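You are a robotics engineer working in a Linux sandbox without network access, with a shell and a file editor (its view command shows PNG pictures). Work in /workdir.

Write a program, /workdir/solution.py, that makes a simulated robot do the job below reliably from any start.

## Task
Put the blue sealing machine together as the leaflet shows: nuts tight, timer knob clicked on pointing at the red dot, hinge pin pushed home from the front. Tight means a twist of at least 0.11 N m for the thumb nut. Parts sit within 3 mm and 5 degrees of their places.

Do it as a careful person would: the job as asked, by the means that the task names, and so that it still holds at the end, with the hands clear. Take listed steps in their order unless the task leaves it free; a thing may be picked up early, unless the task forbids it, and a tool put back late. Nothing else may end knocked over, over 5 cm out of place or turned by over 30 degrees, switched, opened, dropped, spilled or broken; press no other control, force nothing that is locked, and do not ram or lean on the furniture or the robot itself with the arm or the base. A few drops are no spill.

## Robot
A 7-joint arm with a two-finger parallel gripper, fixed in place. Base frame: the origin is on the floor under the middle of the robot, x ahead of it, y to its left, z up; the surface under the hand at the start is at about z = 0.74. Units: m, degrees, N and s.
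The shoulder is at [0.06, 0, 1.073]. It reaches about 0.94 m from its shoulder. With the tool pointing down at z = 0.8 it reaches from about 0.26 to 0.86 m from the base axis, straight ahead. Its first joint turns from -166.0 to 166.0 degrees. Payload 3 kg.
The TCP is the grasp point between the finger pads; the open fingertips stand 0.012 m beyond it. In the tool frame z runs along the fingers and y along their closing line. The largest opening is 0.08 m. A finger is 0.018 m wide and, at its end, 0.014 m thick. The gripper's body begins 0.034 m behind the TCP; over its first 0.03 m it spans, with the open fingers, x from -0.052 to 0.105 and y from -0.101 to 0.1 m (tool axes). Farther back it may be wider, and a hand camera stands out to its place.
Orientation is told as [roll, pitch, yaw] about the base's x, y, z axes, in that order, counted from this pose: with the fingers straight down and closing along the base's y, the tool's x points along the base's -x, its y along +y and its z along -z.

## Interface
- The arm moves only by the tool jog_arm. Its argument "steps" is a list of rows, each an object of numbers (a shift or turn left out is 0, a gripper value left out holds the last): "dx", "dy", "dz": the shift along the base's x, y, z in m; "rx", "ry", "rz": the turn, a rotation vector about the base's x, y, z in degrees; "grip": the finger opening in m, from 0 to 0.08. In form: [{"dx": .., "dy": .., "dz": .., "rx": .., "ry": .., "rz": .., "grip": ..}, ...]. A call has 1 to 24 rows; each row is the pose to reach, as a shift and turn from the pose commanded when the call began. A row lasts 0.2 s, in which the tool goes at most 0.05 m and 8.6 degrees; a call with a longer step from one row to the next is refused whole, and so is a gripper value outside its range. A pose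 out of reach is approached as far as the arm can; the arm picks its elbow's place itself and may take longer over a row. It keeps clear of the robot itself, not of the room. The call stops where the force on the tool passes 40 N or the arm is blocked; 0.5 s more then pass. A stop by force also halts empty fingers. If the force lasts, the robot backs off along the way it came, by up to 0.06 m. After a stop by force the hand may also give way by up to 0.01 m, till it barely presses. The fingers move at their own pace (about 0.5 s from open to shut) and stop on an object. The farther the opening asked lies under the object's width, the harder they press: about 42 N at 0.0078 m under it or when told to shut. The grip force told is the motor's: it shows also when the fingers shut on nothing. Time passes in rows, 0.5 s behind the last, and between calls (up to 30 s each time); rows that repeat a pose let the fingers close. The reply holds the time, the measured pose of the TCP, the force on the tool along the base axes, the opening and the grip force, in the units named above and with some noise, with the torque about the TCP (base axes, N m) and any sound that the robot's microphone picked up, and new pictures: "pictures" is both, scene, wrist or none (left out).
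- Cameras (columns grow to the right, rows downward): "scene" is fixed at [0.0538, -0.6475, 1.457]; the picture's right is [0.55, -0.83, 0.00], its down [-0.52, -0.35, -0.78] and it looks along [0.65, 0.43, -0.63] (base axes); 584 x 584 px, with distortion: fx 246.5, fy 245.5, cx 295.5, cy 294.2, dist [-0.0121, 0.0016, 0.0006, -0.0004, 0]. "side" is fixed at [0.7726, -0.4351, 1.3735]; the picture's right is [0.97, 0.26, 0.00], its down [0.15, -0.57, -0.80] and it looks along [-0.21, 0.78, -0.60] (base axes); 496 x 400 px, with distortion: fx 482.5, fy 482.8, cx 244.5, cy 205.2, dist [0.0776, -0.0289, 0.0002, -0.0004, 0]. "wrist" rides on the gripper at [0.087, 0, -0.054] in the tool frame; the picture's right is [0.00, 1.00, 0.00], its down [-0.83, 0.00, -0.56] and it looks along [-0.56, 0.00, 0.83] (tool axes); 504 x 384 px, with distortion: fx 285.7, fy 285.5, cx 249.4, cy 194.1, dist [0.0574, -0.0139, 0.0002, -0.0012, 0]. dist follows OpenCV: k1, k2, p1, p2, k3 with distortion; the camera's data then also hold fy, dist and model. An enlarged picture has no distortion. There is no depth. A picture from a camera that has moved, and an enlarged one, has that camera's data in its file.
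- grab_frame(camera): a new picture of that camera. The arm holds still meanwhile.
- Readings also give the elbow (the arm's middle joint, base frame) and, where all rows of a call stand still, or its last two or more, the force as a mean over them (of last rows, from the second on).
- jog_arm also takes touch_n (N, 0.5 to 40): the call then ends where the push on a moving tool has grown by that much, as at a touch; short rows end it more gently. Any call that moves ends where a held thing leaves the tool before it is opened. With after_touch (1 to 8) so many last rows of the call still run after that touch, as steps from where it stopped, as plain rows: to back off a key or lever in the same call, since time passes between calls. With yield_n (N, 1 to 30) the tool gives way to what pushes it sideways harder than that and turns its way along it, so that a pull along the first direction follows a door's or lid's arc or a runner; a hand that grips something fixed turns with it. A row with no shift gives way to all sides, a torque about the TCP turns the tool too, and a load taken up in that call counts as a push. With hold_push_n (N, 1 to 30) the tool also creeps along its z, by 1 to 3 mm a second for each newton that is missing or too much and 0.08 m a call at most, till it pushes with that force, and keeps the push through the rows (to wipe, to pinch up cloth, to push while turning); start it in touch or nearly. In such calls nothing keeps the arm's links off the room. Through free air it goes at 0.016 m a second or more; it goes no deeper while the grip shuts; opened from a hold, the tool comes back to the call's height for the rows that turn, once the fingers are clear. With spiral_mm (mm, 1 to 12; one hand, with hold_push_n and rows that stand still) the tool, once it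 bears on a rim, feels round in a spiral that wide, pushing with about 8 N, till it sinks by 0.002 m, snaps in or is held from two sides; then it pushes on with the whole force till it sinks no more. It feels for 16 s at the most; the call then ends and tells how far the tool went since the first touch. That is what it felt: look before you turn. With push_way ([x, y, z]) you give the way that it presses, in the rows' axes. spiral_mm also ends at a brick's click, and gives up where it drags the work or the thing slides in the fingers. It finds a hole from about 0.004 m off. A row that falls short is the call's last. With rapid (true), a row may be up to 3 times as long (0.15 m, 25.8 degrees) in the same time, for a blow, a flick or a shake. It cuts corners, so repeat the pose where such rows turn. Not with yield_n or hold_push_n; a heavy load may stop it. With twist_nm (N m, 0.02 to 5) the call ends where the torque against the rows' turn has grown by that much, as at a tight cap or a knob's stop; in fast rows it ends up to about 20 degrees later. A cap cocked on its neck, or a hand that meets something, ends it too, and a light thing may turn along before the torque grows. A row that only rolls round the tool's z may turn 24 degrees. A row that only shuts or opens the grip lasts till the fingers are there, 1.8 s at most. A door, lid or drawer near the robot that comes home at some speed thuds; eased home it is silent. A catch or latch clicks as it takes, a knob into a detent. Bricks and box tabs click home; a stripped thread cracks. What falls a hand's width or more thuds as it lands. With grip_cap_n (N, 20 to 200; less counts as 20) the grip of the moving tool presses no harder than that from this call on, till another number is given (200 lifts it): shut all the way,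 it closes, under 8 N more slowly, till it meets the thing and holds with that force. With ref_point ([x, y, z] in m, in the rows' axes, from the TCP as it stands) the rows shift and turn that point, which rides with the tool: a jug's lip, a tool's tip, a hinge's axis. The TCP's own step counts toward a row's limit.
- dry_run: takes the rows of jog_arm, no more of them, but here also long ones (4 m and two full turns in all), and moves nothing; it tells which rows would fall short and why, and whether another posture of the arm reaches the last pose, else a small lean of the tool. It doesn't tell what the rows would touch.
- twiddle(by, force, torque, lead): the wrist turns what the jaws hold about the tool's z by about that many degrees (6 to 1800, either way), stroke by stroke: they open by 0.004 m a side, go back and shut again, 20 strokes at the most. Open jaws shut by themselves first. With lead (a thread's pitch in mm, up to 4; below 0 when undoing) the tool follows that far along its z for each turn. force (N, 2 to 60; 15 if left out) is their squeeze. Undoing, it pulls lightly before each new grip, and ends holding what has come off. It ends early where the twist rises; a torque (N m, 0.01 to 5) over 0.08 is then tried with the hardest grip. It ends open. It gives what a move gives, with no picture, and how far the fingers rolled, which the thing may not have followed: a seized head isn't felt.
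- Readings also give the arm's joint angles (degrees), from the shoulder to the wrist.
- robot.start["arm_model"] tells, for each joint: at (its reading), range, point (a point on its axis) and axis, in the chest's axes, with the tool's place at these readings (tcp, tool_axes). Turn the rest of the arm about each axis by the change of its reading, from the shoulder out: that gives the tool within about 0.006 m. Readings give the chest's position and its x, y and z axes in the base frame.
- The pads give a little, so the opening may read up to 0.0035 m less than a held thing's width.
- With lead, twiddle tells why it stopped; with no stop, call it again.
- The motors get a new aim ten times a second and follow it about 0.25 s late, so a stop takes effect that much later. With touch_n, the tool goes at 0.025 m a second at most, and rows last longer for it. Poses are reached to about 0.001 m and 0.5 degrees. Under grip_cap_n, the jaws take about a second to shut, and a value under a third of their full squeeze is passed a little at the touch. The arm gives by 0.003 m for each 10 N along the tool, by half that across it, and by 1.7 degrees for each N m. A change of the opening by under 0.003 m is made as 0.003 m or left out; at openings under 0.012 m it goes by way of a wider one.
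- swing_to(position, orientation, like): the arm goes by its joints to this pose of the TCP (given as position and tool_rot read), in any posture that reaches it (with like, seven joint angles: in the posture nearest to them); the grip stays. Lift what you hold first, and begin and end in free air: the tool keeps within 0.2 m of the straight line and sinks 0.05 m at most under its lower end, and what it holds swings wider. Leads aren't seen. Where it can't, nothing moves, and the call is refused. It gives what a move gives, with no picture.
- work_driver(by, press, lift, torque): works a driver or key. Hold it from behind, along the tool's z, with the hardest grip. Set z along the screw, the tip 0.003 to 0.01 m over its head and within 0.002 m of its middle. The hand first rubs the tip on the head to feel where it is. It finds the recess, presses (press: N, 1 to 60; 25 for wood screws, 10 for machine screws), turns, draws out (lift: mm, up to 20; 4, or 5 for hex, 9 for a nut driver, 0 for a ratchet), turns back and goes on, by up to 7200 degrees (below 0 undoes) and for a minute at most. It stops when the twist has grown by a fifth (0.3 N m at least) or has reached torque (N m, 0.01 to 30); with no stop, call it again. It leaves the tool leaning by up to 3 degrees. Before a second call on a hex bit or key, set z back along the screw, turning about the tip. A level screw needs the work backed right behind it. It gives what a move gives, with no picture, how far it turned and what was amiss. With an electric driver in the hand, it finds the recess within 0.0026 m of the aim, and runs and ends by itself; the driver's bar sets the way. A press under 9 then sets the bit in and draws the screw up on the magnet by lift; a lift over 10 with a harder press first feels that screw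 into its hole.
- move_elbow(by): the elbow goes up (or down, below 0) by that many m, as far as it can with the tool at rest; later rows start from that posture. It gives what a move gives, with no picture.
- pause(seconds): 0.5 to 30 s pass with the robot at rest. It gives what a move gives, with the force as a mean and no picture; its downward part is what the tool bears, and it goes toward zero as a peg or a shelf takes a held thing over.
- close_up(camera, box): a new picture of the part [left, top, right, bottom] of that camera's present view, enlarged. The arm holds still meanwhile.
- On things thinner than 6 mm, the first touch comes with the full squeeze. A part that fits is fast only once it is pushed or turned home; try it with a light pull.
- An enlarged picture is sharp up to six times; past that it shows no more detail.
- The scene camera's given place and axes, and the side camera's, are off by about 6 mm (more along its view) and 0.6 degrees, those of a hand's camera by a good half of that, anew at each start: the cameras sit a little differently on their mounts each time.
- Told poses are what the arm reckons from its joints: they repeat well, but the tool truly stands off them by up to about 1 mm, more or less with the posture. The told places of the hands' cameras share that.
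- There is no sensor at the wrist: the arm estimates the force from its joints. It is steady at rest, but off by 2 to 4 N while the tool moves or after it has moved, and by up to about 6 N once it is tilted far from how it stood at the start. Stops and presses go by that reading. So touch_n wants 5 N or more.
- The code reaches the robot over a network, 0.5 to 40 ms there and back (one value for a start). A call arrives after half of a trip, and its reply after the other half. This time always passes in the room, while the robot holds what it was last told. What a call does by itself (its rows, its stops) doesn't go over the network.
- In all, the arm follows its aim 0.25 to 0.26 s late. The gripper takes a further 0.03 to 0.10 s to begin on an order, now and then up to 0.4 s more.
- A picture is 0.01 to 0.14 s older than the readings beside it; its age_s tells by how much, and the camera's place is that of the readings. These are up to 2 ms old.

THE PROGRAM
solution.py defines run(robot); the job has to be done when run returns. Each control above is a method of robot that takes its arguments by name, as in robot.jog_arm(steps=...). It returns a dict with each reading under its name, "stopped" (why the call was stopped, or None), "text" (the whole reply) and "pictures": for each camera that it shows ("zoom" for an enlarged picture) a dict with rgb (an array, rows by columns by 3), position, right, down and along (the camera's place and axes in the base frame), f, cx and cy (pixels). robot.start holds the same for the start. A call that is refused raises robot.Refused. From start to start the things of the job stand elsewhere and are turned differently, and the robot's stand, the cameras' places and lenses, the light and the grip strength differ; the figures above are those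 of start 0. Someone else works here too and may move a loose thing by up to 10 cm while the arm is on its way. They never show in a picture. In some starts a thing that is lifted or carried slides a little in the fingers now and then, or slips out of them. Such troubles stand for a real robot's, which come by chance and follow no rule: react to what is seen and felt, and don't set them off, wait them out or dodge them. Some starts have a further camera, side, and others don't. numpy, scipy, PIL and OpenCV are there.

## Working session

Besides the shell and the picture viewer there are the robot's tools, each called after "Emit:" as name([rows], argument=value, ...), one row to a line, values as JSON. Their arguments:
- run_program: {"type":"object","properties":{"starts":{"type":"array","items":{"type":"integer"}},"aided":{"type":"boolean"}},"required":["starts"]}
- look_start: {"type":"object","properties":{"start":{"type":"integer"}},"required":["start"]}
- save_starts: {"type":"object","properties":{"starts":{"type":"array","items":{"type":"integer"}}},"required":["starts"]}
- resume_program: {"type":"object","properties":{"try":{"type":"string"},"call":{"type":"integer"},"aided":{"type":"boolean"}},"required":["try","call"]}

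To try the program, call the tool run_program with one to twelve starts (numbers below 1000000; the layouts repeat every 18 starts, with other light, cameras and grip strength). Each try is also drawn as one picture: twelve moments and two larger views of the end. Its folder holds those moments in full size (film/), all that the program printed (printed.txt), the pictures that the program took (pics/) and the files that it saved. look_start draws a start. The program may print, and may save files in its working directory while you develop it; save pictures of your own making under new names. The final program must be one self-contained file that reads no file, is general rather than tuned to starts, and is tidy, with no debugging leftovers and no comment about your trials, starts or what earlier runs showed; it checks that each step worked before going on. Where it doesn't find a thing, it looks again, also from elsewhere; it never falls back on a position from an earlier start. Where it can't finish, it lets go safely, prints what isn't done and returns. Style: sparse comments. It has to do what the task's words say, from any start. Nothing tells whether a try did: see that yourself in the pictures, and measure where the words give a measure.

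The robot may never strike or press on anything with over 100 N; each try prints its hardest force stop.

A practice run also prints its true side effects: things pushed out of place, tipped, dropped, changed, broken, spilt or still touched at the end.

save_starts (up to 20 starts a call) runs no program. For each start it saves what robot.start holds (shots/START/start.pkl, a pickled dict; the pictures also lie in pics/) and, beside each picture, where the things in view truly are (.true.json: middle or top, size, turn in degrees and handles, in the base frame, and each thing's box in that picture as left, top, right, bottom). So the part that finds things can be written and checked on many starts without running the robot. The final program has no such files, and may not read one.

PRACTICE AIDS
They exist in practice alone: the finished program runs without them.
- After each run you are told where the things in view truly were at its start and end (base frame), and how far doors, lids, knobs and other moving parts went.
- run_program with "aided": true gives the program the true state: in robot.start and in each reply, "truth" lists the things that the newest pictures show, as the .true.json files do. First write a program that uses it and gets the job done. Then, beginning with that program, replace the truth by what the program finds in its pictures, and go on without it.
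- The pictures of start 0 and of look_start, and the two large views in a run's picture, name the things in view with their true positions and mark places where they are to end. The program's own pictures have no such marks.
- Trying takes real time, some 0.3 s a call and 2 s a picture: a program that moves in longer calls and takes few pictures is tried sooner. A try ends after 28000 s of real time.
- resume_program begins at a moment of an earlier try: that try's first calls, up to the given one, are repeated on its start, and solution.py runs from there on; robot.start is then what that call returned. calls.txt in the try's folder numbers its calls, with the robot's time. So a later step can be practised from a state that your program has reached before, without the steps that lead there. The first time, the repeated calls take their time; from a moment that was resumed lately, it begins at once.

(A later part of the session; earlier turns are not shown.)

View /workdir/runs/076_start411/film.png

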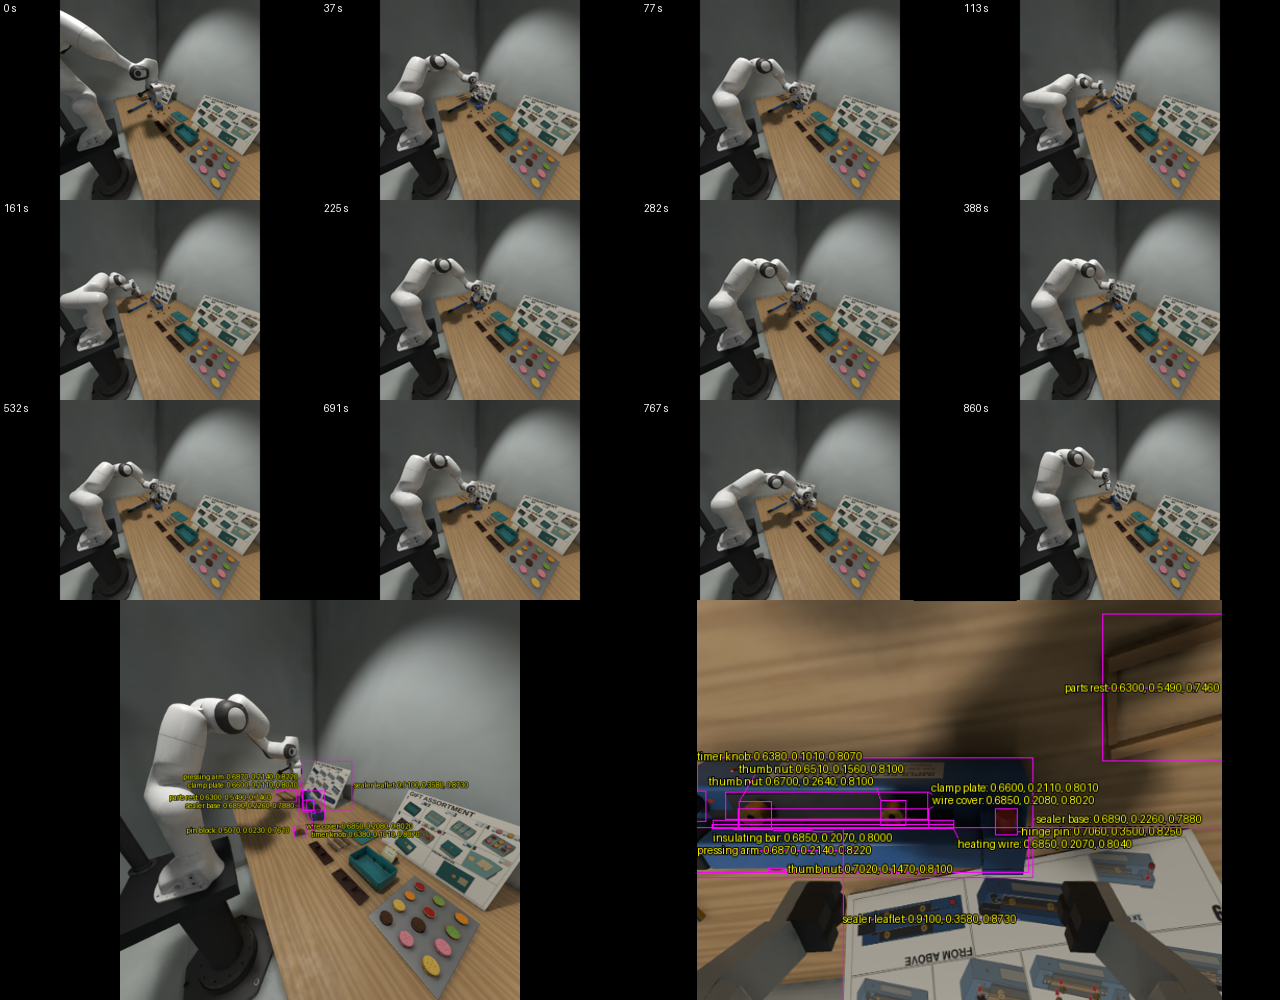

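Emit:
run_program(starts=[412,413,414,415,416,417,430,431,432,433,434,435])

```text
start 412: the program ran to its end; ended at 1047 s after 851 calls; force stops 0; side effects: none; picture: runs/077_start412/film.png
truly, at the start (base frame, m): sealer base middle [0.744, 0.343, 0.788], turned 92.0 degrees; insulating bar middle [0.566, 0.663, 0.754], turned 2.0 degrees; heating wire middle [0.569, 0.572, 0.753], turned 2.0 degrees; wire cover middle [0.567, 0.617, 0.756], turned 2.0 degrees; clamp plate middle [0.565, 0.706, 0.753], turned 2.0 degrees; clamp plate middle [0.57, 0.532, 0.753], turned 2.0 degrees; pressing arm middle [0.519, 0.348, 0.755], turned -145.0 degrees; hinge pin middle [0.517, 0.188, 0.767], turned -114.0 degrees; thumb nut middle [0.649, 0.206, 0.747], turned 94.0 degrees; thumb nut middle [0.616, 0.108, 0.747], turned 84.0 degrees; thumb nut middle [0.627, 0.159, 0.747], turned 88.0 degrees; thumb nut middle [0.574, 0.115, 0.747], turned 43.0 degrees; timer knob middle [0.716, 0.086, 0.748], turned -82.0 degrees
truly, at the end (base frame, m): sealer base middle [0.743, 0.344, 0.788], turned 92.0 degrees; insulating bar middle [0.743, 0.364, 0.8], turned 92.0 degrees; heating wire middle [0.743, 0.364, 0.804], turned 92.0 degrees; wire cover middle [0.742, 0.365, 0.802], turned 92.0 degrees; clamp plate middle [0.768, 0.365, 0.801], turned 93.0 degrees; clamp plate middle [0.718, 0.363, 0.801], turned 92.0 degrees; pressing arm middle [0.743, 0.356, 0.822], turned 92.0 degrees; hinge pin middle [0.753, 0.22, 0.825], turned 92.0 degrees; thumb nut middle [0.766, 0.42, 0.81], turned 39.0 degrees; thumb nut middle [0.77, 0.311, 0.81], turned 72.0 degrees; thumb nut middle [0.719, 0.308, 0.81], turned 108.0 degrees; thumb nut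 middle [0.715, 0.418, 0.81], turned -7.0 degrees; timer knob middle [0.767, 0.477, 0.807], turned 93.0 degrees; sealer leaflet middle [0.915, 0.356, 0.873], turned -87.0 degrees; pin block middle [0.517, 0.187, 0.761], turned -114.0 degrees; long divider middle [0.68, -0.066, 0.759], turned -90.0 degrees

start 413: the program ran to its end; ended at 933 s after 770 calls; force stops 0; side effects: none; picture: runs/077_start413/film.png
truly, at the start (base frame, m): sealer base middle [0.721, 0.132, 0.788], turned -101.0 degrees; insulating bar middle [0.623, 0.508, 0.754], turned 21.0 degrees; heating wire middle [0.657, 0.423, 0.753], turned 21.0 degrees; wire cover middle [0.64, 0.465, 0.756], turned 21.0 degrees; clamp plate middle [0.608, 0.548, 0.753], turned 21.0 degrees; clamp plate middle [0.672, 0.385, 0.753], turned 21.0 degrees; pressing arm middle [0.546, 0.151, 0.755], turned -83.0 degrees; hinge pin middle [0.452, 0.013, 0.767], turned -96.0 degrees; thumb nut middle [0.6, -0.07, 0.747], turned 85.0 degrees; thumb nut middle [0.491, -0.082, 0.747], turned -97.0 degrees; thumb nut middle [0.616, 0.011, 0.747], turned 86.0 degrees; thumb nut middle [0.708, -0.133, 0.747], turned 124.0 degrees; timer knob middle [0.791, -0.075, 0.748], turned 100.0 degrees; pin block middle [0.452, 0.013, 0.761], turned -96.0 degrees; parts rest middle [0.64, 0.466, 0.746], turned -69.0 degrees
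truly, at the end (base frame, m): sealer base middle [0.72, 0.132, 0.788], turned -101.0 degrees; insulating bar middle [0.716, 0.112, 0.8], turned 79.0 degrees; heating wire middle [0.716, 0.112, 0.804], turned 79.0 degrees; wire cover middle [0.717, 0.112, 0.802], turned 79.0 degrees; clamp plate middle [0.692, 0.117, 0.801], turned 79.0 degrees; clamp plate middle [0.741, 0.108, 0.801], turned 79.0 degrees; pressing arm middle [0.718, 0.12, 0.822], turned -101.0 degrees; hinge pin middle [0.74, 0.255, 0.825], turned -101.0 degrees; thumb nut middle [0.702, 0.171, 0.81], turned 85.0 degrees; thumb nut middle [0.731, 0.053, 0.81], turned -77.0 degrees; thumb nut middle [0.752, 0.161, 0.81], turned 84.0 degrees; thumb nut middle [0.681, 0.063, 0.81], turned 100.0 degrees; timer knob middle [0.666, 0.009, 0.807], turned -101.0 degrees; sealer leaflet middle [0.923, 0.182, 0.873], turned -93.0 degrees; parts rest middle [0.64, 0.466, 0.746], turned -69.0 degrees; pin block middle [0.452, 0.013, 0.761], turned -96.0 degrees

start 414: the program ran to its end; ended at 805 s after 710 calls; force stops 0; side effects: none; picture: runs/077_start414/film.png
truly, at the start (base frame, m): sealer base middle [0.695, 0.236, 0.788], turned -102.0 degrees; insulating bar middle [0.606, 0.602, 0.754], turned 13.0 degrees; heating wire middle [0.626, 0.514, 0.753], turned 13.0 degrees; wire cover middle [0.616, 0.557, 0.756], turned 13.0 degrees; clamp plate middle [0.596, 0.644, 0.753], turned 13.0 degrees; clamp plate middle [0.635, 0.474, 0.753], turned 13.0 degrees; pressing arm middle [0.471, 0.321, 0.755], turned -85.0 degrees; hinge pin middle [0.485, 0.108, 0.767], turned -60.0 degrees; thumb nut middle [0.556, 0.1, 0.747], turned 87.0 degrees; thumb nut middle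 [0.585, 0.044, 0.747], turned 86.0 degrees; thumb nut middle [0.65, 0.011, 0.747], turned 88.0 degrees; thumb nut middle [0.607, -0.009, 0.747], turned 116.0 degrees; timer knob middle [0.834, 0.109, 0.748], turned -80.0 degrees; tartlet insert middle [0.525, -0.166, 0.751], turned -91.0 degrees; short divider middle [0.6, -0.166, 0.759], turned -90.0 degrees; short divider middle [0.64, -0.166, 0.759], turned -90.0 degrees
truly, at the end (base frame, m): sealer base middle [0.698, 0.236, 0.788], turned -102.0 degrees; insulating bar middle [0.694, 0.216, 0.8], turned 78.0 degrees; heating wire middle [0.694, 0.216, 0.804], turned 78.0 degrees; wire cover middle [0.695, 0.216, 0.802], turned 78.0 degrees; clamp plate middle [0.669, 0.221, 0.801], turned 78.0 degrees; clamp plate middle [0.719, 0.21, 0.801], turned 78.0 degrees; pressing arm middle [0.696, 0.224, 0.822], turned -102.0 degrees; hinge pin middle [0.719, 0.359, 0.825], turned -102.0 degrees; thumb nut middle [0.707, 0.157, 0.81], turned 71.0 degrees; thumb nut middle [0.68, 0.275, 0.81], turned 73.0 degrees; thumb nut middle [0.657, 0.167, 0.81], turned 46.0 degrees; thumb nut middle [0.73, 0.265, 0.81], turned 88.0 degrees; timer knob middle [0.643, 0.113, 0.807], turned -101.0 degrees; sealer leaflet middle [0.908, 0.366, 0.873], turned -84.0 degrees; parts rest middle [0.616, 0.558, 0.746], turned -77.0 degrees; pin block middle [0.485, 0.109, 0.761], turned -60.0 degrees

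start 415: the program ran to its end; ended at 793 s after 715 calls; force stops 0; side effects: none; picture: runs/077_start415/film.png
truly, at the start (base frame, m): sealer base middle [0.793, 0.1, 0.788], turned -88.0 degrees; insulating bar middle [0.72, 0.46, 0.754], turned -7.0 degrees; heating wire middle [0.71, 0.369, 0.753], turned -7.0 degrees; wire cover middle [0.715, 0.414, 0.756], turned -7.0 degrees; clamp plate middle [0.726, 0.503, 0.753], turned -7.0 degrees; clamp plate middle [0.705, 0.329, 0.753], turned -7.0 degrees; pressing arm middle [0.57, 0.099, 0.755], turned -131.0 degrees; hinge pin middle [0.582, -0.143, 0.767], turned -75.0 degrees; thumb nut middle [0.599, -0.064, 0.747], turned -91.0 degrees; thumb nut middle [0.646, -0.158, 0.747], turned 78.0 degrees; thumb nut middle [0.654, -0.099, 0.747], turned 115.0 degrees; thumb nut middle [0.71, -0.068, 0.747], turned 89.0 degrees; timer knob middle [0.784, -0.103, 0.748], turned -63.0 degrees; pin block middle [0.583, -0.143, 0.761], turned -75.0 degrees; tartlet insert middle [0.575, -0.316, 0.751], turned -91.0 degrees; short divider middle [0.65, -0.316, 0.759], turned -90.0 degrees
truly, at the end (base frame, m): sealer base middle [0.788, 0.1, 0.788], turned -89.0 degrees; insulating bar middle [0.788, 0.08, 0.8], turned 91.0 degrees; heating wire middle [0.788, 0.08, 0.804], turned 91.0 degrees; wire cover middle [0.788, 0.081, 0.802], turned 91.0 degrees; clamp plate middle [0.763, 0.079, 0.801], turned 91.0 degrees; clamp plate middle [0.813, 0.08, 0.801], turned 91.0 degrees; pressing arm middle [0.789, 0.088, 0.822], turned -89.0 degrees; hinge pin middle [0.781, 0.225, 0.825], turned -89.0 degrees; thumb nut middle [0.815, 0.025, 0.81], turned -132.0 degrees; thumb nut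 middle [0.813, 0.135, 0.81], turned 80.0 degrees; thumb nut middle [0.762, 0.134, 0.81], turned 117.0 degrees; thumb nut middle [0.764, 0.024, 0.81], turned 19.0 degrees; timer knob middle [0.762, -0.032, 0.807], turned -88.0 degrees; parts rest middle [0.715, 0.415, 0.746], turned -97.0 degrees; sealer leaflet middle [0.967, 0.06, 0.873], turned -86.0 degrees; pin block middle [0.582, -0.142, 0.761], turned -76.0 degrees

start 416: the program ran to its end; ended at 893 s after 773 calls; force stops 0; side effects: none; picture: runs/077_start416/film.png
truly, at the start (base frame, m): sealer base middle [0.446, 0.659, 0.788], turned -48.0 degrees; insulating bar middle [0.132, 0.749, 0.754], turned 48.0 degrees; heating wire middle [0.2, 0.688, 0.753], turned 48.0 degrees; wire cover middle [0.167, 0.718, 0.756], turned 48.0 degrees; clamp plate middle [0.101, 0.778, 0.753], turned 48.0 degrees; clamp plate middle [0.23, 0.661, 0.753], turned 48.0 degrees; pressing arm middle [0.295, 0.504, 0.755], turned -165.0 degrees; hinge pin middle [0.508, 0.438, 0.767], turned -66.0 degrees; thumb nut middle [0.425, 0.448, 0.747], turned 140.0 degrees; thumb nut middle [0.571, 0.372, 0.747], turned 155.0 degrees; thumb nut middle [0.667, 0.583, 0.747], turned 104.0 degrees; thumb nut middle [0.621, 0.597, 0.747], turned -119.0 degrees; timer knob middle [0.67, 0.511, 0.748], turned 34.0 degrees; pin block middle [0.508, 0.438, 0.761], turned -66.0 degrees; tartlet insert middle [0.63, 0.254, 0.751], turned -46.0 degrees
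truly, at the end (base frame, m): sealer base middle [0.446, 0.658, 0.788], turned -49.0 degrees; insulating bar middle [0.459, 0.643, 0.8], turned 132.0 degrees; heating wire middle [0.458, 0.643, 0.804], turned 132.0 degrees; wire cover middle [0.459, 0.644, 0.802], turned 131.0 degrees; clamp plate middle [0.44, 0.627, 0.801], turned 132.0 degrees; clamp plate middle [0.477, 0.659, 0.801], turned 131.0 degrees; pressing arm middle [0.454, 0.65, 0.822], turned -48.0 degrees; hinge pin middle [0.359, 0.749, 0.825], turned -49.0 degrees; thumb nut middle [0.403, 0.667, 0.81], turned 169.0 degrees; thumb nut middle [0.442, 0.701, 0.81], turned 124.0 degrees; thumb nut middle [0.476, 0.585, 0.81], turned 133.0 degrees; thumb nut middle [0.514, 0.619, 0.81], turned -72.0 degrees; timer knob middle [0.511, 0.541, 0.807], turned -49.0 degrees; parts rest middle [0.166, 0.719, 0.746], turned -42.0 degrees; sealer leaflet middle [0.545, 0.875, 0.873], turned -53.0 degrees; pin block middle [0.508, 0.438, 0.761], turned -66.0 degrees

start 417: the program ran to its end; ended at 1033 s after 801 calls; force stops 0; side effects: none; picture: runs/077_start417/film.png
truly, at the start (base frame, m): sealer base middle [0.491, 0.127, 0.788], turned 84.0 degrees; insulating bar middle [0.652, 0.52, 0.754], turned -14.0 degrees; heating wire middle [0.629, 0.431, 0.753], turned -14.0 degrees; wire cover middle [0.64, 0.475, 0.756], turned -14.0 degrees; clamp plate middle [0.663, 0.561, 0.753], turned -14.0 degrees; clamp plate middle [0.619, 0.392, 0.753], turned -14.0 degrees; pressing arm middle [0.753, 0.168, 0.755], turned -111.0 degrees; hinge pin middle [0.615, 0.004, 0.767], turned -72.0 degrees; thumb nut middle [0.654, 0.08, 0.747], turned 65.0 degrees; thumb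 nut middle [0.687, -0.069, 0.747], turned 78.0 degrees; thumb nut middle [0.737, -0.012, 0.747], turned 21.0 degrees; thumb nut middle [0.855, -0.072, 0.747], turned 123.0 degrees; timer knob middle [0.891, -0.029, 0.748], turned -171.0 degrees; pin block middle [0.616, 0.004, 0.761], turned -72.0 degrees; tartlet insert middle [0.575, -0.216, 0.751], turned -91.0 degrees; short divider middle [0.65, -0.216, 0.759], turned -90.0 degrees
truly, at the end (base frame, m): sealer base middle [0.487, 0.127, 0.788], turned 84.0 degrees; insulating bar middle [0.489, 0.147, 0.8], turned 84.0 degrees; heating wire middle [0.489, 0.147, 0.804], turned 84.0 degrees; wire cover middle [0.488, 0.147, 0.802], turned 84.0 degrees; clamp plate middle [0.514, 0.145, 0.801], turned -96.0 degrees; clamp plate middle [0.464, 0.149, 0.801], turned 84.0 degrees; pressing arm middle [0.488, 0.139, 0.822], turned 83.0 degrees; hinge pin middle [0.478, 0.003, 0.825], turned 84.0 degrees; thumb nut middle [0.47, 0.205, 0.81], turned 37.0 degrees; thumb nut middle [0.508, 0.09, 0.81], turned 61.0 degrees; thumb nut middle [0.458, 0.095, 0.81], turned -9.0 degrees; thumb nut middle [0.521, 0.199, 0.81], turned 120.0 degrees; timer knob middle [0.53, 0.254, 0.807], turned 84.0 degrees; pin block middle [0.615, 0.004, 0.761], turned -72.0 degrees; tartlet insert middle [0.575, -0.216, 0.751], turned -91.0 degrees; short divider middle [0.65, -0.216, 0.759], turned -90.0 degrees

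start 430: the program ran to its end; ended at 1029 s after 819 calls; force stops 0; side effects: none; picture: runs/077_start430/film.png
truly, at the start (base frame, m): sealer base middle [0.744, 0.343, 0.788], turned 92.0 degrees; insulating bar middle [0.566, 0.663, 0.754], turned 2.0 degrees; heating wire middle [0.569, 0.572, 0.753], turned 2.0 degrees; wire cover middle [0.568, 0.617, 0.756], turned 2.0 degrees; clamp plate middle [0.565, 0.706, 0.753], turned 2.0 degrees; clamp plate middle [0.57, 0.531, 0.753], turned 2.0 degrees; pressing arm middle [0.519, 0.348, 0.755], turned -145.0 degrees; hinge pin middle [0.517, 0.187, 0.767], turned -114.0 degrees; thumb nut middle [0.649, 0.206, 0.747], turned 94.0 degrees; thumb nut middle [0.616, 0.108, 0.747], turned 84.0 degrees; thumb nut middle [0.628, 0.159, 0.747], turned 88.0 degrees; thumb nut middle [0.574, 0.114, 0.747], turned 43.0 degrees; timer knob middle [0.716, 0.085, 0.748], turned -82.0 degrees; pin block middle [0.518, 0.187, 0.761], turned -114.0 degrees; parts rest middle [0.568, 0.618, 0.746], turned -88.0 degrees
truly, at the end (base frame, m): sealer base middle [0.746, 0.343, 0.788], turned 92.0 degrees; insulating bar middle [0.746, 0.364, 0.8], turned 92.0 degrees; heating wire middle [0.746, 0.363, 0.804], turned 92.0 degrees; wire cover middle [0.746, 0.364, 0.802], turned 92.0 degrees; clamp plate middle [0.771, 0.364, 0.801], turned 92.0 degrees; clamp plate middle [0.72, 0.362, 0.801], turned 92.0 degrees; pressing arm middle [0.745, 0.355, 0.822], turned 92.0 degrees; hinge pin middle [0.755, 0.219, 0.825], turned 92.0 degrees; thumb nut middle [0.769, 0.419, 0.81], turned 38.0 degrees; thumb nut middle [0.773, 0.309, 0.81], turned 71.0 degrees; thumb nut middle [0.722, 0.308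, 0.81], turned 61.0 degrees; thumb nut middle [0.718, 0.417, 0.81], turned 65.0 degrees; timer knob middle [0.77, 0.475, 0.807], turned 94.0 degrees; sealer leaflet middle [0.915, 0.355, 0.873], turned -87.0 degrees; pin block middle [0.518, 0.187, 0.761], turned -114.0 degrees; teal lid middle [0.785, -0.056, 0.754], turned -90.0 degrees

start 431: the program ran to its end; ended at 935 s after 776 calls; force stops 0; side effects: none; picture: runs/077_start431/film.png
truly, at the start (base frame, m): sealer base middle [0.721, 0.131, 0.788], turned -101.0 degrees; insulating bar middle [0.624, 0.508, 0.754], turned 21.0 degrees; heating wire middle [0.657, 0.423, 0.753], turned 21.0 degrees; wire cover middle [0.64, 0.465, 0.756], turned 21.0 degrees; clamp plate middle [0.608, 0.548, 0.753], turned 21.0 degrees; clamp plate middle [0.672, 0.385, 0.753], turned 21.0 degrees; pressing arm middle [0.546, 0.151, 0.755], turned -83.0 degrees; hinge pin middle [0.452, 0.013, 0.767], turned -96.0 degrees; thumb nut middle [0.6, -0.07, 0.747], turned 85.0 degrees; thumb nut middle [0.491, -0.083, 0.747], turned -97.0 degrees; thumb nut middle [0.616, 0.011, 0.747], turned 86.0 degrees; thumb nut middle [0.708, -0.133, 0.747], turned 124.0 degrees; timer knob middle [0.791, -0.075, 0.748], turned 100.0 degrees; pin block middle [0.452, 0.012, 0.761], turned -96.0 degrees; tartlet insert middle [0.525, -0.266, 0.751], turned -91.0 degrees; short divider middle [0.6, -0.266, 0.759], turned -90.0 degrees
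truly, at the end (base frame, m): sealer base middle [0.717, 0.131, 0.788], turned -102.0 degrees; insulating bar middle [0.712, 0.112, 0.8], turned 78.0 degrees; heating wire middle [0.712, 0.112, 0.804], turned 78.0 degrees; wire cover middle [0.712, 0.112, 0.802], turned 78.0 degrees; clamp plate middle [0.688, 0.117, 0.801], turned 78.0 degrees; clamp plate middle [0.737, 0.106, 0.801], turned 77.0 degrees; pressing arm middle [0.715, 0.12, 0.822], turned -102.0 degrees; hinge pin middle [0.739, 0.254, 0.825], turned -102.0 degrees; thumb nut middle [0.699, 0.171, 0.81], turned 66.0 degrees; thumb nut middle [0.749, 0.16, 0.81], turned -77.0 degrees; thumb nut middle [0.676, 0.063, 0.81], turned 88.0 degrees; timer knob middle [0.66, 0.009, 0.807], turned -102.0 degrees; sealer leaflet middle [0.923, 0.181, 0.873], turned -93.0 degrees; parts rest middle [0.64, 0.466, 0.746], turned -69.0 degrees; pin block middle [0.452, 0.013, 0.761], turned -96.0 degrees

start 432: the program ran to its end; ended at 1000 s after 842 calls; force stops 0; side effects: none; picture: runs/077_start432/film.png
truly, at the start (base frame, m): sealer base middle [0.695, 0.237, 0.788], turned -102.0 degrees; insulating bar middle [0.605, 0.602, 0.754], turned 13.0 degrees; heating wire middle [0.626, 0.514, 0.753], turned 13.0 degrees; wire cover middle [0.616, 0.558, 0.756], turned 13.0 degrees; clamp plate middle [0.596, 0.644, 0.753], turned 13.0 degrees; clamp plate middle [0.635, 0.474, 0.753], turned 13.0 degrees; pressing arm middle [0.471, 0.321, 0.755], turned -85.0 degrees; hinge pin middle [0.485, 0.109, 0.767], turned -60.0 degrees; thumb nut middle [0.556, 0.1, 0.747], turned 87.0 degrees; thumb nut middle [0.585, 0.045, 0.747], turned 86.0 degrees; thumb nut middle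 [0.65, 0.011, 0.747], turned 88.0 degrees; thumb nut middle [0.607, -0.009, 0.747], turned 116.0 degrees; timer knob middle [0.834, 0.109, 0.748], turned -80.0 degrees; pin block middle [0.485, 0.108, 0.761], turned -60.0 degrees
truly, at the end (base frame, m): sealer base middle [0.693, 0.236, 0.788], turned -102.0 degrees; insulating bar middle [0.688, 0.217, 0.8], turned 78.0 degrees; heating wire middle [0.688, 0.217, 0.804], turned 78.0 degrees; wire cover middle [0.688, 0.217, 0.802], turned 78.0 degrees; clamp plate middle [0.664, 0.222, 0.801], turned 78.0 degrees; clamp plate middle [0.713, 0.211, 0.801], turned -102.0 degrees; pressing arm middle [0.691, 0.225, 0.822], turned -102.0 degrees; hinge pin middle [0.715, 0.359, 0.825], turned -102.0 degrees; thumb nut middle [0.702, 0.158, 0.81], turned -111.0 degrees; thumb nut middle [0.675, 0.276, 0.81], turned 84.0 degrees; thumb nut middle [0.652, 0.168, 0.81], turned 61.0 degrees; thumb nut middle [0.725, 0.265, 0.81], turned 100.0 degrees; timer knob middle [0.637, 0.114, 0.807], turned -101.0 degrees; sealer leaflet middle [0.908, 0.366, 0.873], turned -83.0 degrees; parts rest middle [0.615, 0.559, 0.746], turned -77.0 degrees; pin block middle [0.485, 0.109, 0.761], turned -60.0 degrees

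start 433: the program ran to its end; ended at 891 s after 627 calls; force stops 0; side effects: none; picture: runs/077_start433/film.png
truly, at the start (base frame, m): sealer base middle [0.793, 0.1, 0.788], turned -88.0 degrees; insulating bar middle [0.721, 0.46, 0.754], turned -7.0 degrees; heating wire middle [0.71, 0.369, 0.753], turned -7.0 degrees; wire cover middle [0.715, 0.414, 0.756], turned -7.0 degrees; clamp plate middle [0.726, 0.502, 0.753], turned -7.0 degrees; clamp plate middle [0.705, 0.328, 0.753], turned -7.0 degrees; pressing arm middle [0.57, 0.099, 0.755], turned -131.0 degrees; hinge pin middle [0.582, -0.143, 0.767], turned -75.0 degrees; thumb nut middle [0.598, -0.064, 0.747], turned -91.0 degrees; thumb nut middle [0.646, -0.158, 0.747], turned 78.0 degrees; thumb nut middle [0.654, -0.099, 0.747], turned 115.0 degrees; thumb nut middle [0.709, -0.069, 0.747], turned 89.0 degrees; timer knob middle [0.784, -0.103, 0.748], turned -63.0 degrees
truly, at the end (base frame, m): sealer base middle [0.792, 0.099, 0.788], turned -88.0 degrees; insulating bar middle [0.793, 0.08, 0.8], turned 92.0 degrees; heating wire middle [0.793, 0.08, 0.804], turned 92.0 degrees; wire cover middle [0.793, 0.08, 0.802], turned 92.0 degrees; clamp plate middle [0.768, 0.079, 0.801], turned 92.0 degrees; clamp plate middle [0.818, 0.08, 0.801], turned 92.0 degrees; pressing arm middle [0.57, 0.099, 0.755], turned -131.0 degrees; hinge pin middle [0.582, -0.143, 0.767], turned -75.0 degrees; thumb nut middle [0.82, 0.025, 0.81], turned -141.0 degrees; thumb nut middle [0.634, -0.104, 0.749], turned 66.0 degrees; thumb nut middle [0.766, 0.134, 0.81], turned 124.0 degrees; thumb nut middle [0.817, 0.135, 0.81], turned 30.0 degrees; timer knob middle [0.784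, -0.103, 0.748], turned -63.0 degrees
Gave up: no thumb nut is to be seen. Not fitted: thumb nut, timer knob, pressing arm, hinge pin.

start 434: the program ran to its end; ended at 879 s after 753 calls; force stops 0; side effects: none; picture: runs/077_start434/film.png
truly, at the start (base frame, m): sealer base middle [0.446, 0.659, 0.788], turned -48.0 degrees; insulating bar middle [0.132, 0.749, 0.754], turned 48.0 degrees; heating wire middle [0.2, 0.688, 0.753], turned 48.0 degrees; wire cover middle [0.167, 0.718, 0.756], turned 48.0 degrees; clamp plate middle [0.101, 0.778, 0.753], turned 48.0 degrees; clamp plate middle [0.23, 0.661, 0.753], turned 48.0 degrees; pressing arm middle [0.295, 0.504, 0.755], turned -165.0 degrees; hinge pin middle [0.508, 0.438, 0.767], turned -66.0 degrees; thumb nut middle [0.425, 0.448, 0.747], turned 140.0 degrees; thumb nut middle [0.571, 0.372, 0.747], turned 155.0 degrees; thumb nut middle [0.667, 0.583, 0.747], turned 104.0 degrees; thumb nut middle [0.621, 0.597, 0.747], turned -119.0 degrees; timer knob middle [0.67, 0.511, 0.748], turned 34.0 degrees; pin block middle [0.508, 0.438, 0.761], turned -66.0 degrees; tartlet insert middle [0.63, 0.254, 0.751], turned -46.0 degrees; short divider middle [0.683, 0.307, 0.759], turned -45.0 degrees
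truly, at the end (base frame, m): sealer base middle [0.445, 0.658, 0.788], turned -49.0 degrees; insulating bar middle [0.458, 0.642, 0.8], turned 131.0 degrees; heating wire middle [0.458, 0.643, 0.804], turned 131.0 degrees; wire cover middle [0.457, 0.642, 0.802], turned 131.0 degrees; clamp plate middle [0.439, 0.626, 0.801], turned 131.0 degrees; clamp plate middle [0.478, 0.659, 0.801], turned 131.0 degrees; pressing arm middle [0.453, 0.649, 0.822], turned -49.0 degrees; hinge pin middle [0.359, 0.749, 0.825], turned -49.0 degrees; thumb nut middle [0.514, 0.618, 0.81], turned 161.0 degrees; thumb nut middle [0.403, 0.667, 0.81], turned 118.0 degrees; thumb nut middle [0.475, 0.585, 0.81], turned 118.0 degrees; thumb nut middle [0.441, 0.701, 0.81], turned 3.0 degrees; timer knob middle [0.51, 0.54, 0.807], turned -49.0 degrees; parts rest middle [0.166, 0.719, 0.746], turned -42.0 degrees; sealer leaflet middle [0.545, 0.875, 0.873], turned -53.0 degrees; pin block middle [0.508, 0.438, 0.761], turned -66.0 degrees

start 435: the program ran to its end; ended at 880 s after 729 calls; force stops 0; side effects: none; picture: runs/077_start435/film.png
truly, at the start (base frame, m): sealer base middle [0.491, 0.127, 0.788], turned 84.0 degrees; insulating bar middle [0.652, 0.52, 0.754], turned -14.0 degrees; heating wire middle [0.629, 0.432, 0.753], turned -14.0 degrees; wire cover middle [0.64, 0.475, 0.756], turned -14.0 degrees; clamp plate middle [0.662, 0.561, 0.753], turned -14.0 degrees; clamp plate middle [0.619, 0.392, 0.753], turned -14.0 degrees; pressing arm middle [0.753, 0.168, 0.755], turned -110.0 degrees; hinge pin middle [0.615, 0.005, 0.767], turned -72.0 degrees; thumb nut middle [0.654, 0.08, 0.747], turned 65.0 degrees; thumb nut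 middle [0.687, -0.068, 0.747], turned 78.0 degrees; thumb nut middle [0.737, -0.012, 0.747], turned 21.0 degrees; thumb nut middle [0.855, -0.071, 0.747], turned 123.0 degrees; timer knob middle [0.891, -0.028, 0.748], turned -171.0 degrees; pin block middle [0.616, 0.004, 0.761], turned -72.0 degrees; parts rest middle [0.64, 0.476, 0.746], turned -104.0 degrees
truly, at the end (base frame, m): sealer base middle [0.489, 0.128, 0.788], turned 84.0 degrees; insulating bar middle [0.491, 0.147, 0.8], turned 84.0 degrees; heating wire middle [0.491, 0.147, 0.804], turned 84.0 degrees; wire cover middle [0.492, 0.148, 0.802], turned 84.0 degrees; clamp plate middle [0.517, 0.144, 0.801], turned 84.0 degrees; clamp plate middle [0.466, 0.15, 0.801], turned 84.0 degrees; pressing arm middle [0.49, 0.139, 0.822], turned 84.0 degrees; hinge pin middle [0.48, 0.003, 0.825], turned 84.0 degrees; thumb nut middle [0.472, 0.205, 0.81], turned 46.0 degrees; thumb nut middle [0.51, 0.09, 0.81], turned 75.0 degrees; thumb nut middle [0.46, 0.096, 0.81], turned 0.0 degrees; thumb nut middle [0.522, 0.199, 0.81], turned 135.0 degrees; timer knob middle [0.532, 0.255, 0.807], turned 84.0 degrees; pin block middle [0.616, 0.004, 0.761], turned -72.0 degrees; tartlet insert middle [0.575, -0.216, 0.751], turned -91.0 degrees; short divider middle [0.65, -0.216, 0.759], turned -90.0 degrees
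```

```bash
cd /workdir; cat /tmp/mm.py; ls runs/077_start433/pics/*.png | sed 's/.*\///' | sort -n | tail -75 | tr '\n' ' '; echo; awk '$1>530{printf "%s:%s:%s ",$1,$2,substr($4,1,1)}' runs/077_start433/calls.txt; echo; ls runs/077_start431/pics/*wrist.png | sed 's/.*\///' | sort -n | tail -45 | tr '\n' ' '
```

```text
import cv2,numpy as np,glob,sys
fs=sorted(glob.glob(f'runs/{sys.argv[1]}/pics/*_wrist.png'),key=lambda p:int(p.split('/')[-1].split('_')[0]))
print(len(fs)); fs=fs[int(sys.argv[2]):int(sys.argv[3]) or None]
ims=[]
for n in fs:
    im=cv2.imread(n); im=cv2.resize(im,(420,320)); cv2.putText(im,n.split('/')[-1],(5,18),0,0.6,(0,255,255),2); ims.append(im)
ims+=[0*ims[0]]*(-len(ims)%3)
cv2.imwrite('pics/m.png',np.vstack([np.hstack(ims[i:i+3]) for i in range(0,len(ims),3)]))
448_wrist.png 452_wrist.png 454_wrist.png 456_wrist.png 460_wrist.png 462_wrist.png 464_wrist.png 466_wrist.png 468_wrist.png 470_wrist.png 473_wrist.png 475_wrist.png 477_wrist.png 479_wrist.png 481_wrist.png 483_wrist.png 484_zoom.png 486_wrist.png 487_zoom.png 493_wrist.png 494_zoom.png 495_zoom.png 497_wrist.png 498_zoom.png 499_zoom.png 502_wrist.png 503_zoom.png 505_wrist.png 506_zoom.png 523_wrist.png 524_zoom.png 542_wrist.png 543_zoom.png 561_wrist.png 562_zoom.png 587_wrist.png 588_zoom.png 599_wrist.png 600_zoom.png 603_wrist.png 605_wrist.png 607_wrist.png 611_wrist.png 613_wrist.png 615_wrist.png 617_wrist.png 618_zoom.png 620_wrist.png 621_zoom.png 623_wrist.png 625_wrist.png 627_wrist.png 630_wrist.png 632_wrist.png 634_wrist.png 636_wrist.png 638_wrist.png 641_wrist.png 644_wrist.png 645_zoom.png 647_wrist.png 648_zoom.png 651_wrist.png 653_wrist.png 656_wrist.png 658_wrist.png 660_wrist.png 662_wrist.png 664_wrist.png 666_wrist.png 669_wrist.png 671_wrist.png 673_wrist.png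 675_wrist.png 677_wrist.png 
531:696.6:j 532:697.5:j 533:698.5:j 534:699.4:j 535:701.5:j 536:702.4:j 537:704.7:j 538:705.6:j 539:705.6:g 540:705.7:c 541:708.1:j 542:709.0:j 543:709.9:j 544:710.9:j 545:711.8:j 546:712.7:j 547:713.6:j 548:714.6:j 549:715.5:j 550:716.6:j 551:716.6:g 552:716.6:c 553:722.3:j 554:723.4:j 555:723.4:g 556:729.1:j 557:729.1:g 558:735.1:j 559:735.1:g 560:742.2:j 561:746.9:j 562:746.9:g 563:753.1:j 564:753.1:g 565:758.6:j 566:758.7:g 567:763.4:j 568:763.4:g 569:763.5:c 570:768.5:j 571:768.5:g 572:768.6:c 573:773.6:j 574:773.6:g 575:778.4:j 576:778.4:g 577:780.9:j 578:780.9:g 579:786.5:j 580:786.5:g 581:790.9:j 582:790.9:g 583:795.2:j 584:795.2:g 585:799.4:j 586:799.4:g 587:801.9:j 588:801.9:g 589:802.8:j 590:807.8:j 591:807.8:g 592:815.1:j 593:818.7:j 594:818.7:g 595:818.7:c 596:823.5:j 597:823.5:g 598:823.6:c 599:828.0:j 600:828.1:g 601:833.7:j 602:833.7:g 603:840.7:j 604:845.4:j 605:845.4:g 606:851.5:j 607:851.5:g 608:856.6:j 609:856.6:g 610:861.3:j 611:861.3:g 612:865.8:j 613:865.8:g 614:868.3:j 615:868.3:g 616:874.0:j 617:874.0:g 618:878.3:j 619:878.4:g 620:882.4:j 621:882.4:g 622:886.4:j 623:886.4:g 624:888.6:j 625:888.6:g 626:889.5:j 627:891.0:j 
425_wrist.png 455_wrist.png 469_wrist.png 473_wrist.png 476_wrist.png 484_wrist.png 488_wrist.png 495_wrist.png 498_wrist.png 519_wrist.png 538_wrist.png 557_wrist.png 583_wrist.png 593_wrist.png 596_wrist.png 599_wrist.png 605_wrist.png 609_wrist.png 616_wrist.png 619_wrist.png 638_wrist.png 657_wrist.png 675_wrist.png 705_wrist.png 715_wrist.png 718_wrist.png 723_wrist.png 726_wrist.png 733_wrist.png 737_wrist.png 744_wrist.png 747_wrist.png 762_wrist.png 766_wrist.png 768_wrist.png 774_wrist.png 778_wrist.png 784_wrist.png 789_wrist.png 792_wrist.png 795_wrist.png 798_wrist.png 805_wrist.png 810_wrist.png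 825_wrist.png 
```

```bash
cd /workdir; cat src/d_find.py; sed -n 112,124p src/b_parts.py
```

```text
# ---------------------------------------------------------------- finding things

def hues(rgb):
    level = np.log(cv2.GaussianBlur(np.asarray(rgb, np.float32), (0, 0), 0.6) + 4)
    return np.dstack([level[..., 0] - level[..., 1], level[..., 1] - level[..., 2], level[..., 1]])


def wood_of(views):
    """The table's colour, against which all others are judged."""
    pixels = np.vstack([hues(view.rgb).reshape(-1, 3)[::7] for view in views])
    wood = pixels[(pixels[:, 0] > 0.08) & (pixels[:, 1] > 0.18)]
    wood = wood if len(wood) else pixels
    return np.r_[np.median(wood[:, :2], axis=0), np.percentile(wood[:, 2], 75)]


def ramp(value, low, high):
    return np.clip((value - low) / (high - low), 0, 1)


def colour_maps(rgb, wood, blot):
    """Black is whatever is much darker than all round it and less than `blot` pixels wide."""
    warm, yellow, light = np.moveaxis(hues(rgb) - np.float32(wood), 2, 0)
    around = cv2.morphologyEx(light, cv2.MORPH_CLOSE, np.ones((blot, blot)))
    grey = ramp(warm + yellow, -0.18, -0.34) * ramp(warm + yellow, -1.05, -0.85) * ramp(warm, 0.2, 0.05)
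    blue = ramp(warm + yellow, -0.85, -1.05) * ramp(yellow, -0.45, -0.55)
    dull = ramp(np.maximum(warm, yellow), 0.2, 0.08) * (1 - blue)
    return {
        "blue": blue,
        "grey": grey,
        "pale": grey * ramp(light, -1.1, -0.7),
        "dark": grey * ramp(light, -0.2, -0.55),
        "black": ramp(around - light, 0.3, 0.65) * ramp(light, -0.45, -0.75) * dull,
        "tan": ramp(cv2.blur(warm + yellow, (3, 3)), 0.06, 0.17) * ramp(yellow, 0.6, 0.4),
        "brass": ramp(yellow, 0.2, 0.4) * ramp(warm, -0.3, -0.2) * ramp(yellow - warm, 0.15, 0.3),
        "red": ramp(warm - yellow, 0.3, 0.5) * ramp(warm, 0.2, 0.4),
    }


def pick_pixels(image, pixels, *layer):
    height, width = image.shape[-2:]
    rows, columns = (pixels[..., 1] + 0.5).clip(0, height - 1), (pixels[..., 0] + 0.5).clip(0, width - 1)
    return image[(*layer, rows.astype(int), columns.astype(int))]


def tint(view, colour, points):
    """How well the picture shows a colour at these points: 0.5 where it can't tell."""
    pixels = view.project(points)
    value = pick_pixels(view.colours[colour.lstrip("-")], pixels)
    known = view.inside(pixels, 1) & pick_pixels(view.clear, pixels)
    return np.where(known, 1 - value if colour[0] == "-" else value, 0.5)


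def colour_merit(view, kind, T, others=()):
    merit, eye = 1.0, view.pose[:3, 3]
    for colour, local in kind.probes:
        points = apply(T, local)
        seen = view.shows(points, others, -1)
        if kind is HOLDER:
            seen &= ~kind.shape.hides(T, eye, points, -1)
        elif colour[0] == "-":
            seen &= ~kind.shape.hides(T, eye, points + 60 * unit(points - eye), 1)
        merit *= tint(view, colour, points[seen]).mean() if seen.any() else 0.8 if colour[0] == "-" else 0.25
    return merit


def spot(view, kind, lie, around, radius, others, count):
    """Poses near a point, resting as `lie`, whose colours agree best with the picture."""
    colour, anchor, extent = kind.seed
    anchor = apply(lie, anchor)
    grid = np.mgrid[-radius:radius:kind.grain[0], -radius:radius:kind.grain[0]].reshape(2, -1).T
    grid = grid[np.hypot(*grid.T) <= radius] + around[:2]
    seeds = np.c_[grid, np.full(len(grid), anchor[2])]
    seeds = seeds[tint(view, colour, seeds) > 0.5]
    if extent:
        seeds = seeds[tint(view, colour, seeds[:, None] + ring(extent, 0, 12)).mean(1) < 0.62]
    seeds = seeds[view.shows(seeds, others, -2)]
    yaws = np.arange(0, 360 if 5 < tilt_of(lie) < 175 else kind.fold or 1, kind.grain[1])
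    if kind is LEAFLET:
        yaws = yaws[np.abs(wrap(yaws + 90 - heading(view.pose[:3, 2]))) < 66]
    turns = Rotation.from_euler("z", yaws[:, None], degrees=True).as_matrix()
    at, turn = (index.ravel() for index in np.indices((len(seeds), len(yaws))))
    merit = np.ones(len(at))
    for colour, local in kind.probes:
        offsets = (apply(lie, local) - anchor) @ turns.transpose(0, 2, 1)
        merit *= np.concatenate([tint(view, colour, seeds[a, None] + offsets[t]).mean(1)
                                 for a, t in zip(*(np.array_split(i, len(at) // 20000 + 1) for i in (at, turn)))])
        keep = np.argsort(-merit, kind="stable")[:max(3000, len(merit) // 6)]
        keep = keep[merit[keep] > 0.08]
        at, turn, merit = at[keep], turn[keep], merit[keep]
    found = []
    while len(at) and len(found) < count * (3 if len(yaws) > 1 and not kind.fold else 1):
        found.append(pose(*seeds[at[0]], yaws[turn[0]]) @ pose(*-anchor) @ lie)
        apart = np.abs(wrap((yaws[turn] - yaws[turn[0]]) * 360 / (kind.fold or 360)))
        keep = (np.linalg.norm(seeds[at] - seeds[at[0]], axis=1) > 10 + kind.size / 20) | (apart > 30)
        at, turn = at[keep], turn[keep]
    return found


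def scan(views, shape, place, sigma, others=()):
    """The parameters of place(), within a few sigma, that lay most of a shape's edges on the pictures'."""
    best, sights = np.zeros((1, len(sigma))), []
    for view in views:
        local, pixels, normals, scale = view.edges_of(shape, place(best[0]), others)
        if len(local) >= 8:
            J = np.stack([view.project(apply(place(0.1 * e), local)) - pixels for e in np.eye(len(sigma))]) / 0.1
            facing = np.round(np.arctan2(normals[:, 1], normals[:, 0]) * 8 / np.pi).astype(int) % 8
            sights.append((view, pixels, J, facing, 0.2 * max(sigma[:2]) * np.median(scale)))
    random = np.random.default_rng(0)
    for spread in (1.0, 0.5, 0.25, 0.1) if sights else ():
        tries = best[:, None] + random.normal(size=(len(best), 3000 // len(best), len(sigma))) * sigma * spread
        tries, merit = np.vstack([best, *tries]), 0
        for view, pixels, J, facing, blur in sights:
            maps = np.stack([cv2.GaussianBlur(layer, (0, 0), max(0.6, spread * blur)) for layer in view.edges])
            merit += pick_pixels(maps, pixels + np.tensordot(tries, J, 1), facing).sum(1)
        best = tries[np.argsort(-merit * (1 - 0.006 * ((tries / sigma) ** 2).sum(1)))[:24]]
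    return best[0]


def locate(views, kind, T, sigma, others=(), pivot=None):
    """Fits a pose near T; sigma bounds its shifts and turns about the pivot.

    Returns the pose and the share of the edges in view that were found.
    """
    pivot = pose(*apply(T, kind.middle), yaw_of(T)) if pivot is None else pivot
    held, sigma = inv(pivot) @ T, np.asarray(sigma, float)

    def place(x):
        return pivot @ nudge(x) @ held

    apart = views[:1] + [view for view in views[1:2] if gap(view.told, views[0].told)[0] > 10]
    start = scan(views if kind.size < 80 else apart, kind.shape, place, sigma, others)
    x, share, count = adjust(lambda x: [(view, kind.shape, place(x), others) for view in views],
                             sigma, (1.5, 0.8, 0.5), start)
    shown = [sum(len(view.edges_of(kind.shape, P, others)[0]) for view in views) for P in (T, place(x))]
    share *= min(1.0, 1.3 * shown[1] / max(shown[0], 1))
    T = place(x)
    T, likeness = pointed(views, T) if kind is KNOB else (T, bored(views, T, pose(z=15)) if kind is NUT else 1.0)
    return T, share * likeness * min(1.0, count / 25)


def sharpest(views, face, radius):
    """The view that best shows a round face, if any does."""
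    views = [view for view in views if view.shows(apply(face, ring(radius, 0)), margin=-1).all()
             and unit(apply(inv(face), view.pose[:3, 3]))[2] > 0.25]
    return max(views, key=lambda view: view.focal[0] / gap(view.pose, face)[0], default=None)


def bored(views, T, *tops):
    """How well a dark bore shows where it should."""
    for face in [T @ top for top in tops] + [T @ pose(roll=180)]:
        view = sharpest(views, face, 4)
        if view:
            inner, outer = (view.read(view.tone, view.project(apply(face, ring(r, 0, 16)))).mean(1) for r in (1.9, 4.3))
            return 0.55 + 0.45 * ramp(np.mean(outer > inner + 0.06), 0.6, 0.95)
    return 0.8


def pointed(views, T):
    """The knob's pose, turned to match the bright bar on its top, and how well that bar shows."""
    view = sharpest(views, T @ pose(z=17), 8)
    if not view:
        return T, 0.95 * bored(views, T)
    xs, ys = np.linspace(-6.4, -1.6, 13), np.linspace(-3, 3, 61)
    patch = np.array([[(x, y, 17.2) for y in ys] for x in xs])

    def light(yaw):
        return np.exp(view.read(view.tone, view.project(apply(T @ pose(yaw=yaw), patch)))).mean(2)

    yaw = max(range(0, 360, 5), key=lambda yaw: np.sort(light(yaw)[:, 20:41].mean(1))[:9].mean())
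    for _ in range(3):
        shown = light(yaw)
        dark, bright = np.percentile(shown, (25, 90))
        bar = ramp(shown, (2 * dark + bright) / 3, bright + 1) + 1e-6
        yaw += np.degrees(np.arctan(np.polyfit(xs, bar @ ys / bar.sum(1), 1)[0]))
    return T @ pose(yaw=yaw), 0.4 + 0.6 * ramp(shown.max(1).min() / dark, 1.15, 1.5)


def detect(view, kind, lies, around, radius, others=(), count=5):
    """Things of a kind that rest near a point in one of these ways, the likeliest first."""
    things = []
    for lie in lies:
        for T in spot(view, kind, lie, around, radius, others, count):
            turn = 0.8 * kind.grain[1] if kind.fold or tilt_of(lie) % 180 else 0.01
            doubt = view.camera.doubt
            sigma = [doubt + kind.size / 60, doubt + kind.size / 150, doubt, doubt / 12, doubt / 12, turn]
            T, share = locate([view], kind, T, sigma, others)
            in_view = view.shows(apply(T, kind.shape.points), others).mean()
            things.append(Thing(kind, T, share * np.sqrt(colour_merit(view, kind, T, others) * min(1, in_view + 0.3))))
    return distinct(things)


def squared(kind, T):
    """The most nearly upright of the poses that look the same."""
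    rolls = [-roll_of(T)] if kind is PIN else [0, 180] if kind in (BAR, PLATE) else [0]
    return min((kind.rolled(T, roll) for roll in rolls), key=tilt_of)


def distinct(things):
    kept = []
    for thing in sorted(things, key=lambda t: -t.merit):
        if all(np.linalg.norm(thing.middle - other.middle) > 14 + thing.kind.size / 12 for other in kept):
            kept.append(thing)
    return kept
              ("-dark", along(-70, 70, (-18, 18), 2, 6)), ("-dark", along(-87, 87, (-6, 6), 2, 2))]
    return Kind("clamp plate", strip(80, 12, 3, 55, 3.2), ("dark", (0, 0, 3), 30), probes, 180, (3, 3),
                [pose()], (-28, 28))


def make_nut():
    s = Shape().rod((0, 0, 4), 11, 8.95).rod((0, 0, 0), 4, 6)
    s.circle((0, 0, 15), 8.95, n=36).circle((0, 0, 4), 8.95, n=36).circle((0, 0, 0), 6, n=24)
    s.circle((0, 0, 15), 2.8).circle((0, 0, 0), 2.8)
    probes = [("brass", ring(6.3, 14)), ("brass", ring(6, 6)), ("-brass", ring(16, 8))]
    return Kind("thumb nut", s, ("brass", (5.5, 0, 13), 22), probes, 0, (1.5, 15),
                [pose(), pose(z=15, roll=180), pose(z=8.7, pitch=90)], (180,))
```

```bash
cd /workdir; ls runs/077_start433/pics/*.png | sed 's/.*\///' | sort -n | awk -F_ '$1>405 && $1<450' | tr '\n' ' '; cat > /tmp/mp.py <<'E'
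import cv2,numpy as np,glob,sys
ims=[]
for k in sys.argv[3:]:
    n=glob.glob(f'runs/{sys.argv[1]}/pics/{k}_*.png')[0]
    im=cv2.imread(n); im=cv2.resize(im,(420,320)); cv2.putText(im,n.split('/')[-1],(5,18),0,0.6,(0,255,255),2); ims.append(im)
ims+=[0*ims[0]]*(-len(ims)%3)
cv2.imwrite(sys.argv[2],np.vstack([np.hstack(ims[i:i+3]) for i in range(0,len(ims),3)]))
E
python /tmp/mp.py 077_start431 pics/m431.png 705 718 723 778 784 825; python /tmp/mp.py 077_start433 pics/m433.png $(ls runs/077_start433/pics/*.png | sed 's/.*\///' | sort -n | awk -F_ '$1>425 && $1<465{print $1}' | tail -12)
```

```text
410_wrist.png 411_zoom.png 413_wrist.png 414_zoom.png 416_wrist.png 417_zoom.png 425_wrist.png 427_wrist.png 429_wrist.png 430_zoom.png 432_wrist.png 433_zoom.png 435_wrist.png 439_wrist.png 440_zoom.png 442_wrist.png 443_zoom.png 445_wrist.png 448_wrist.png 
```

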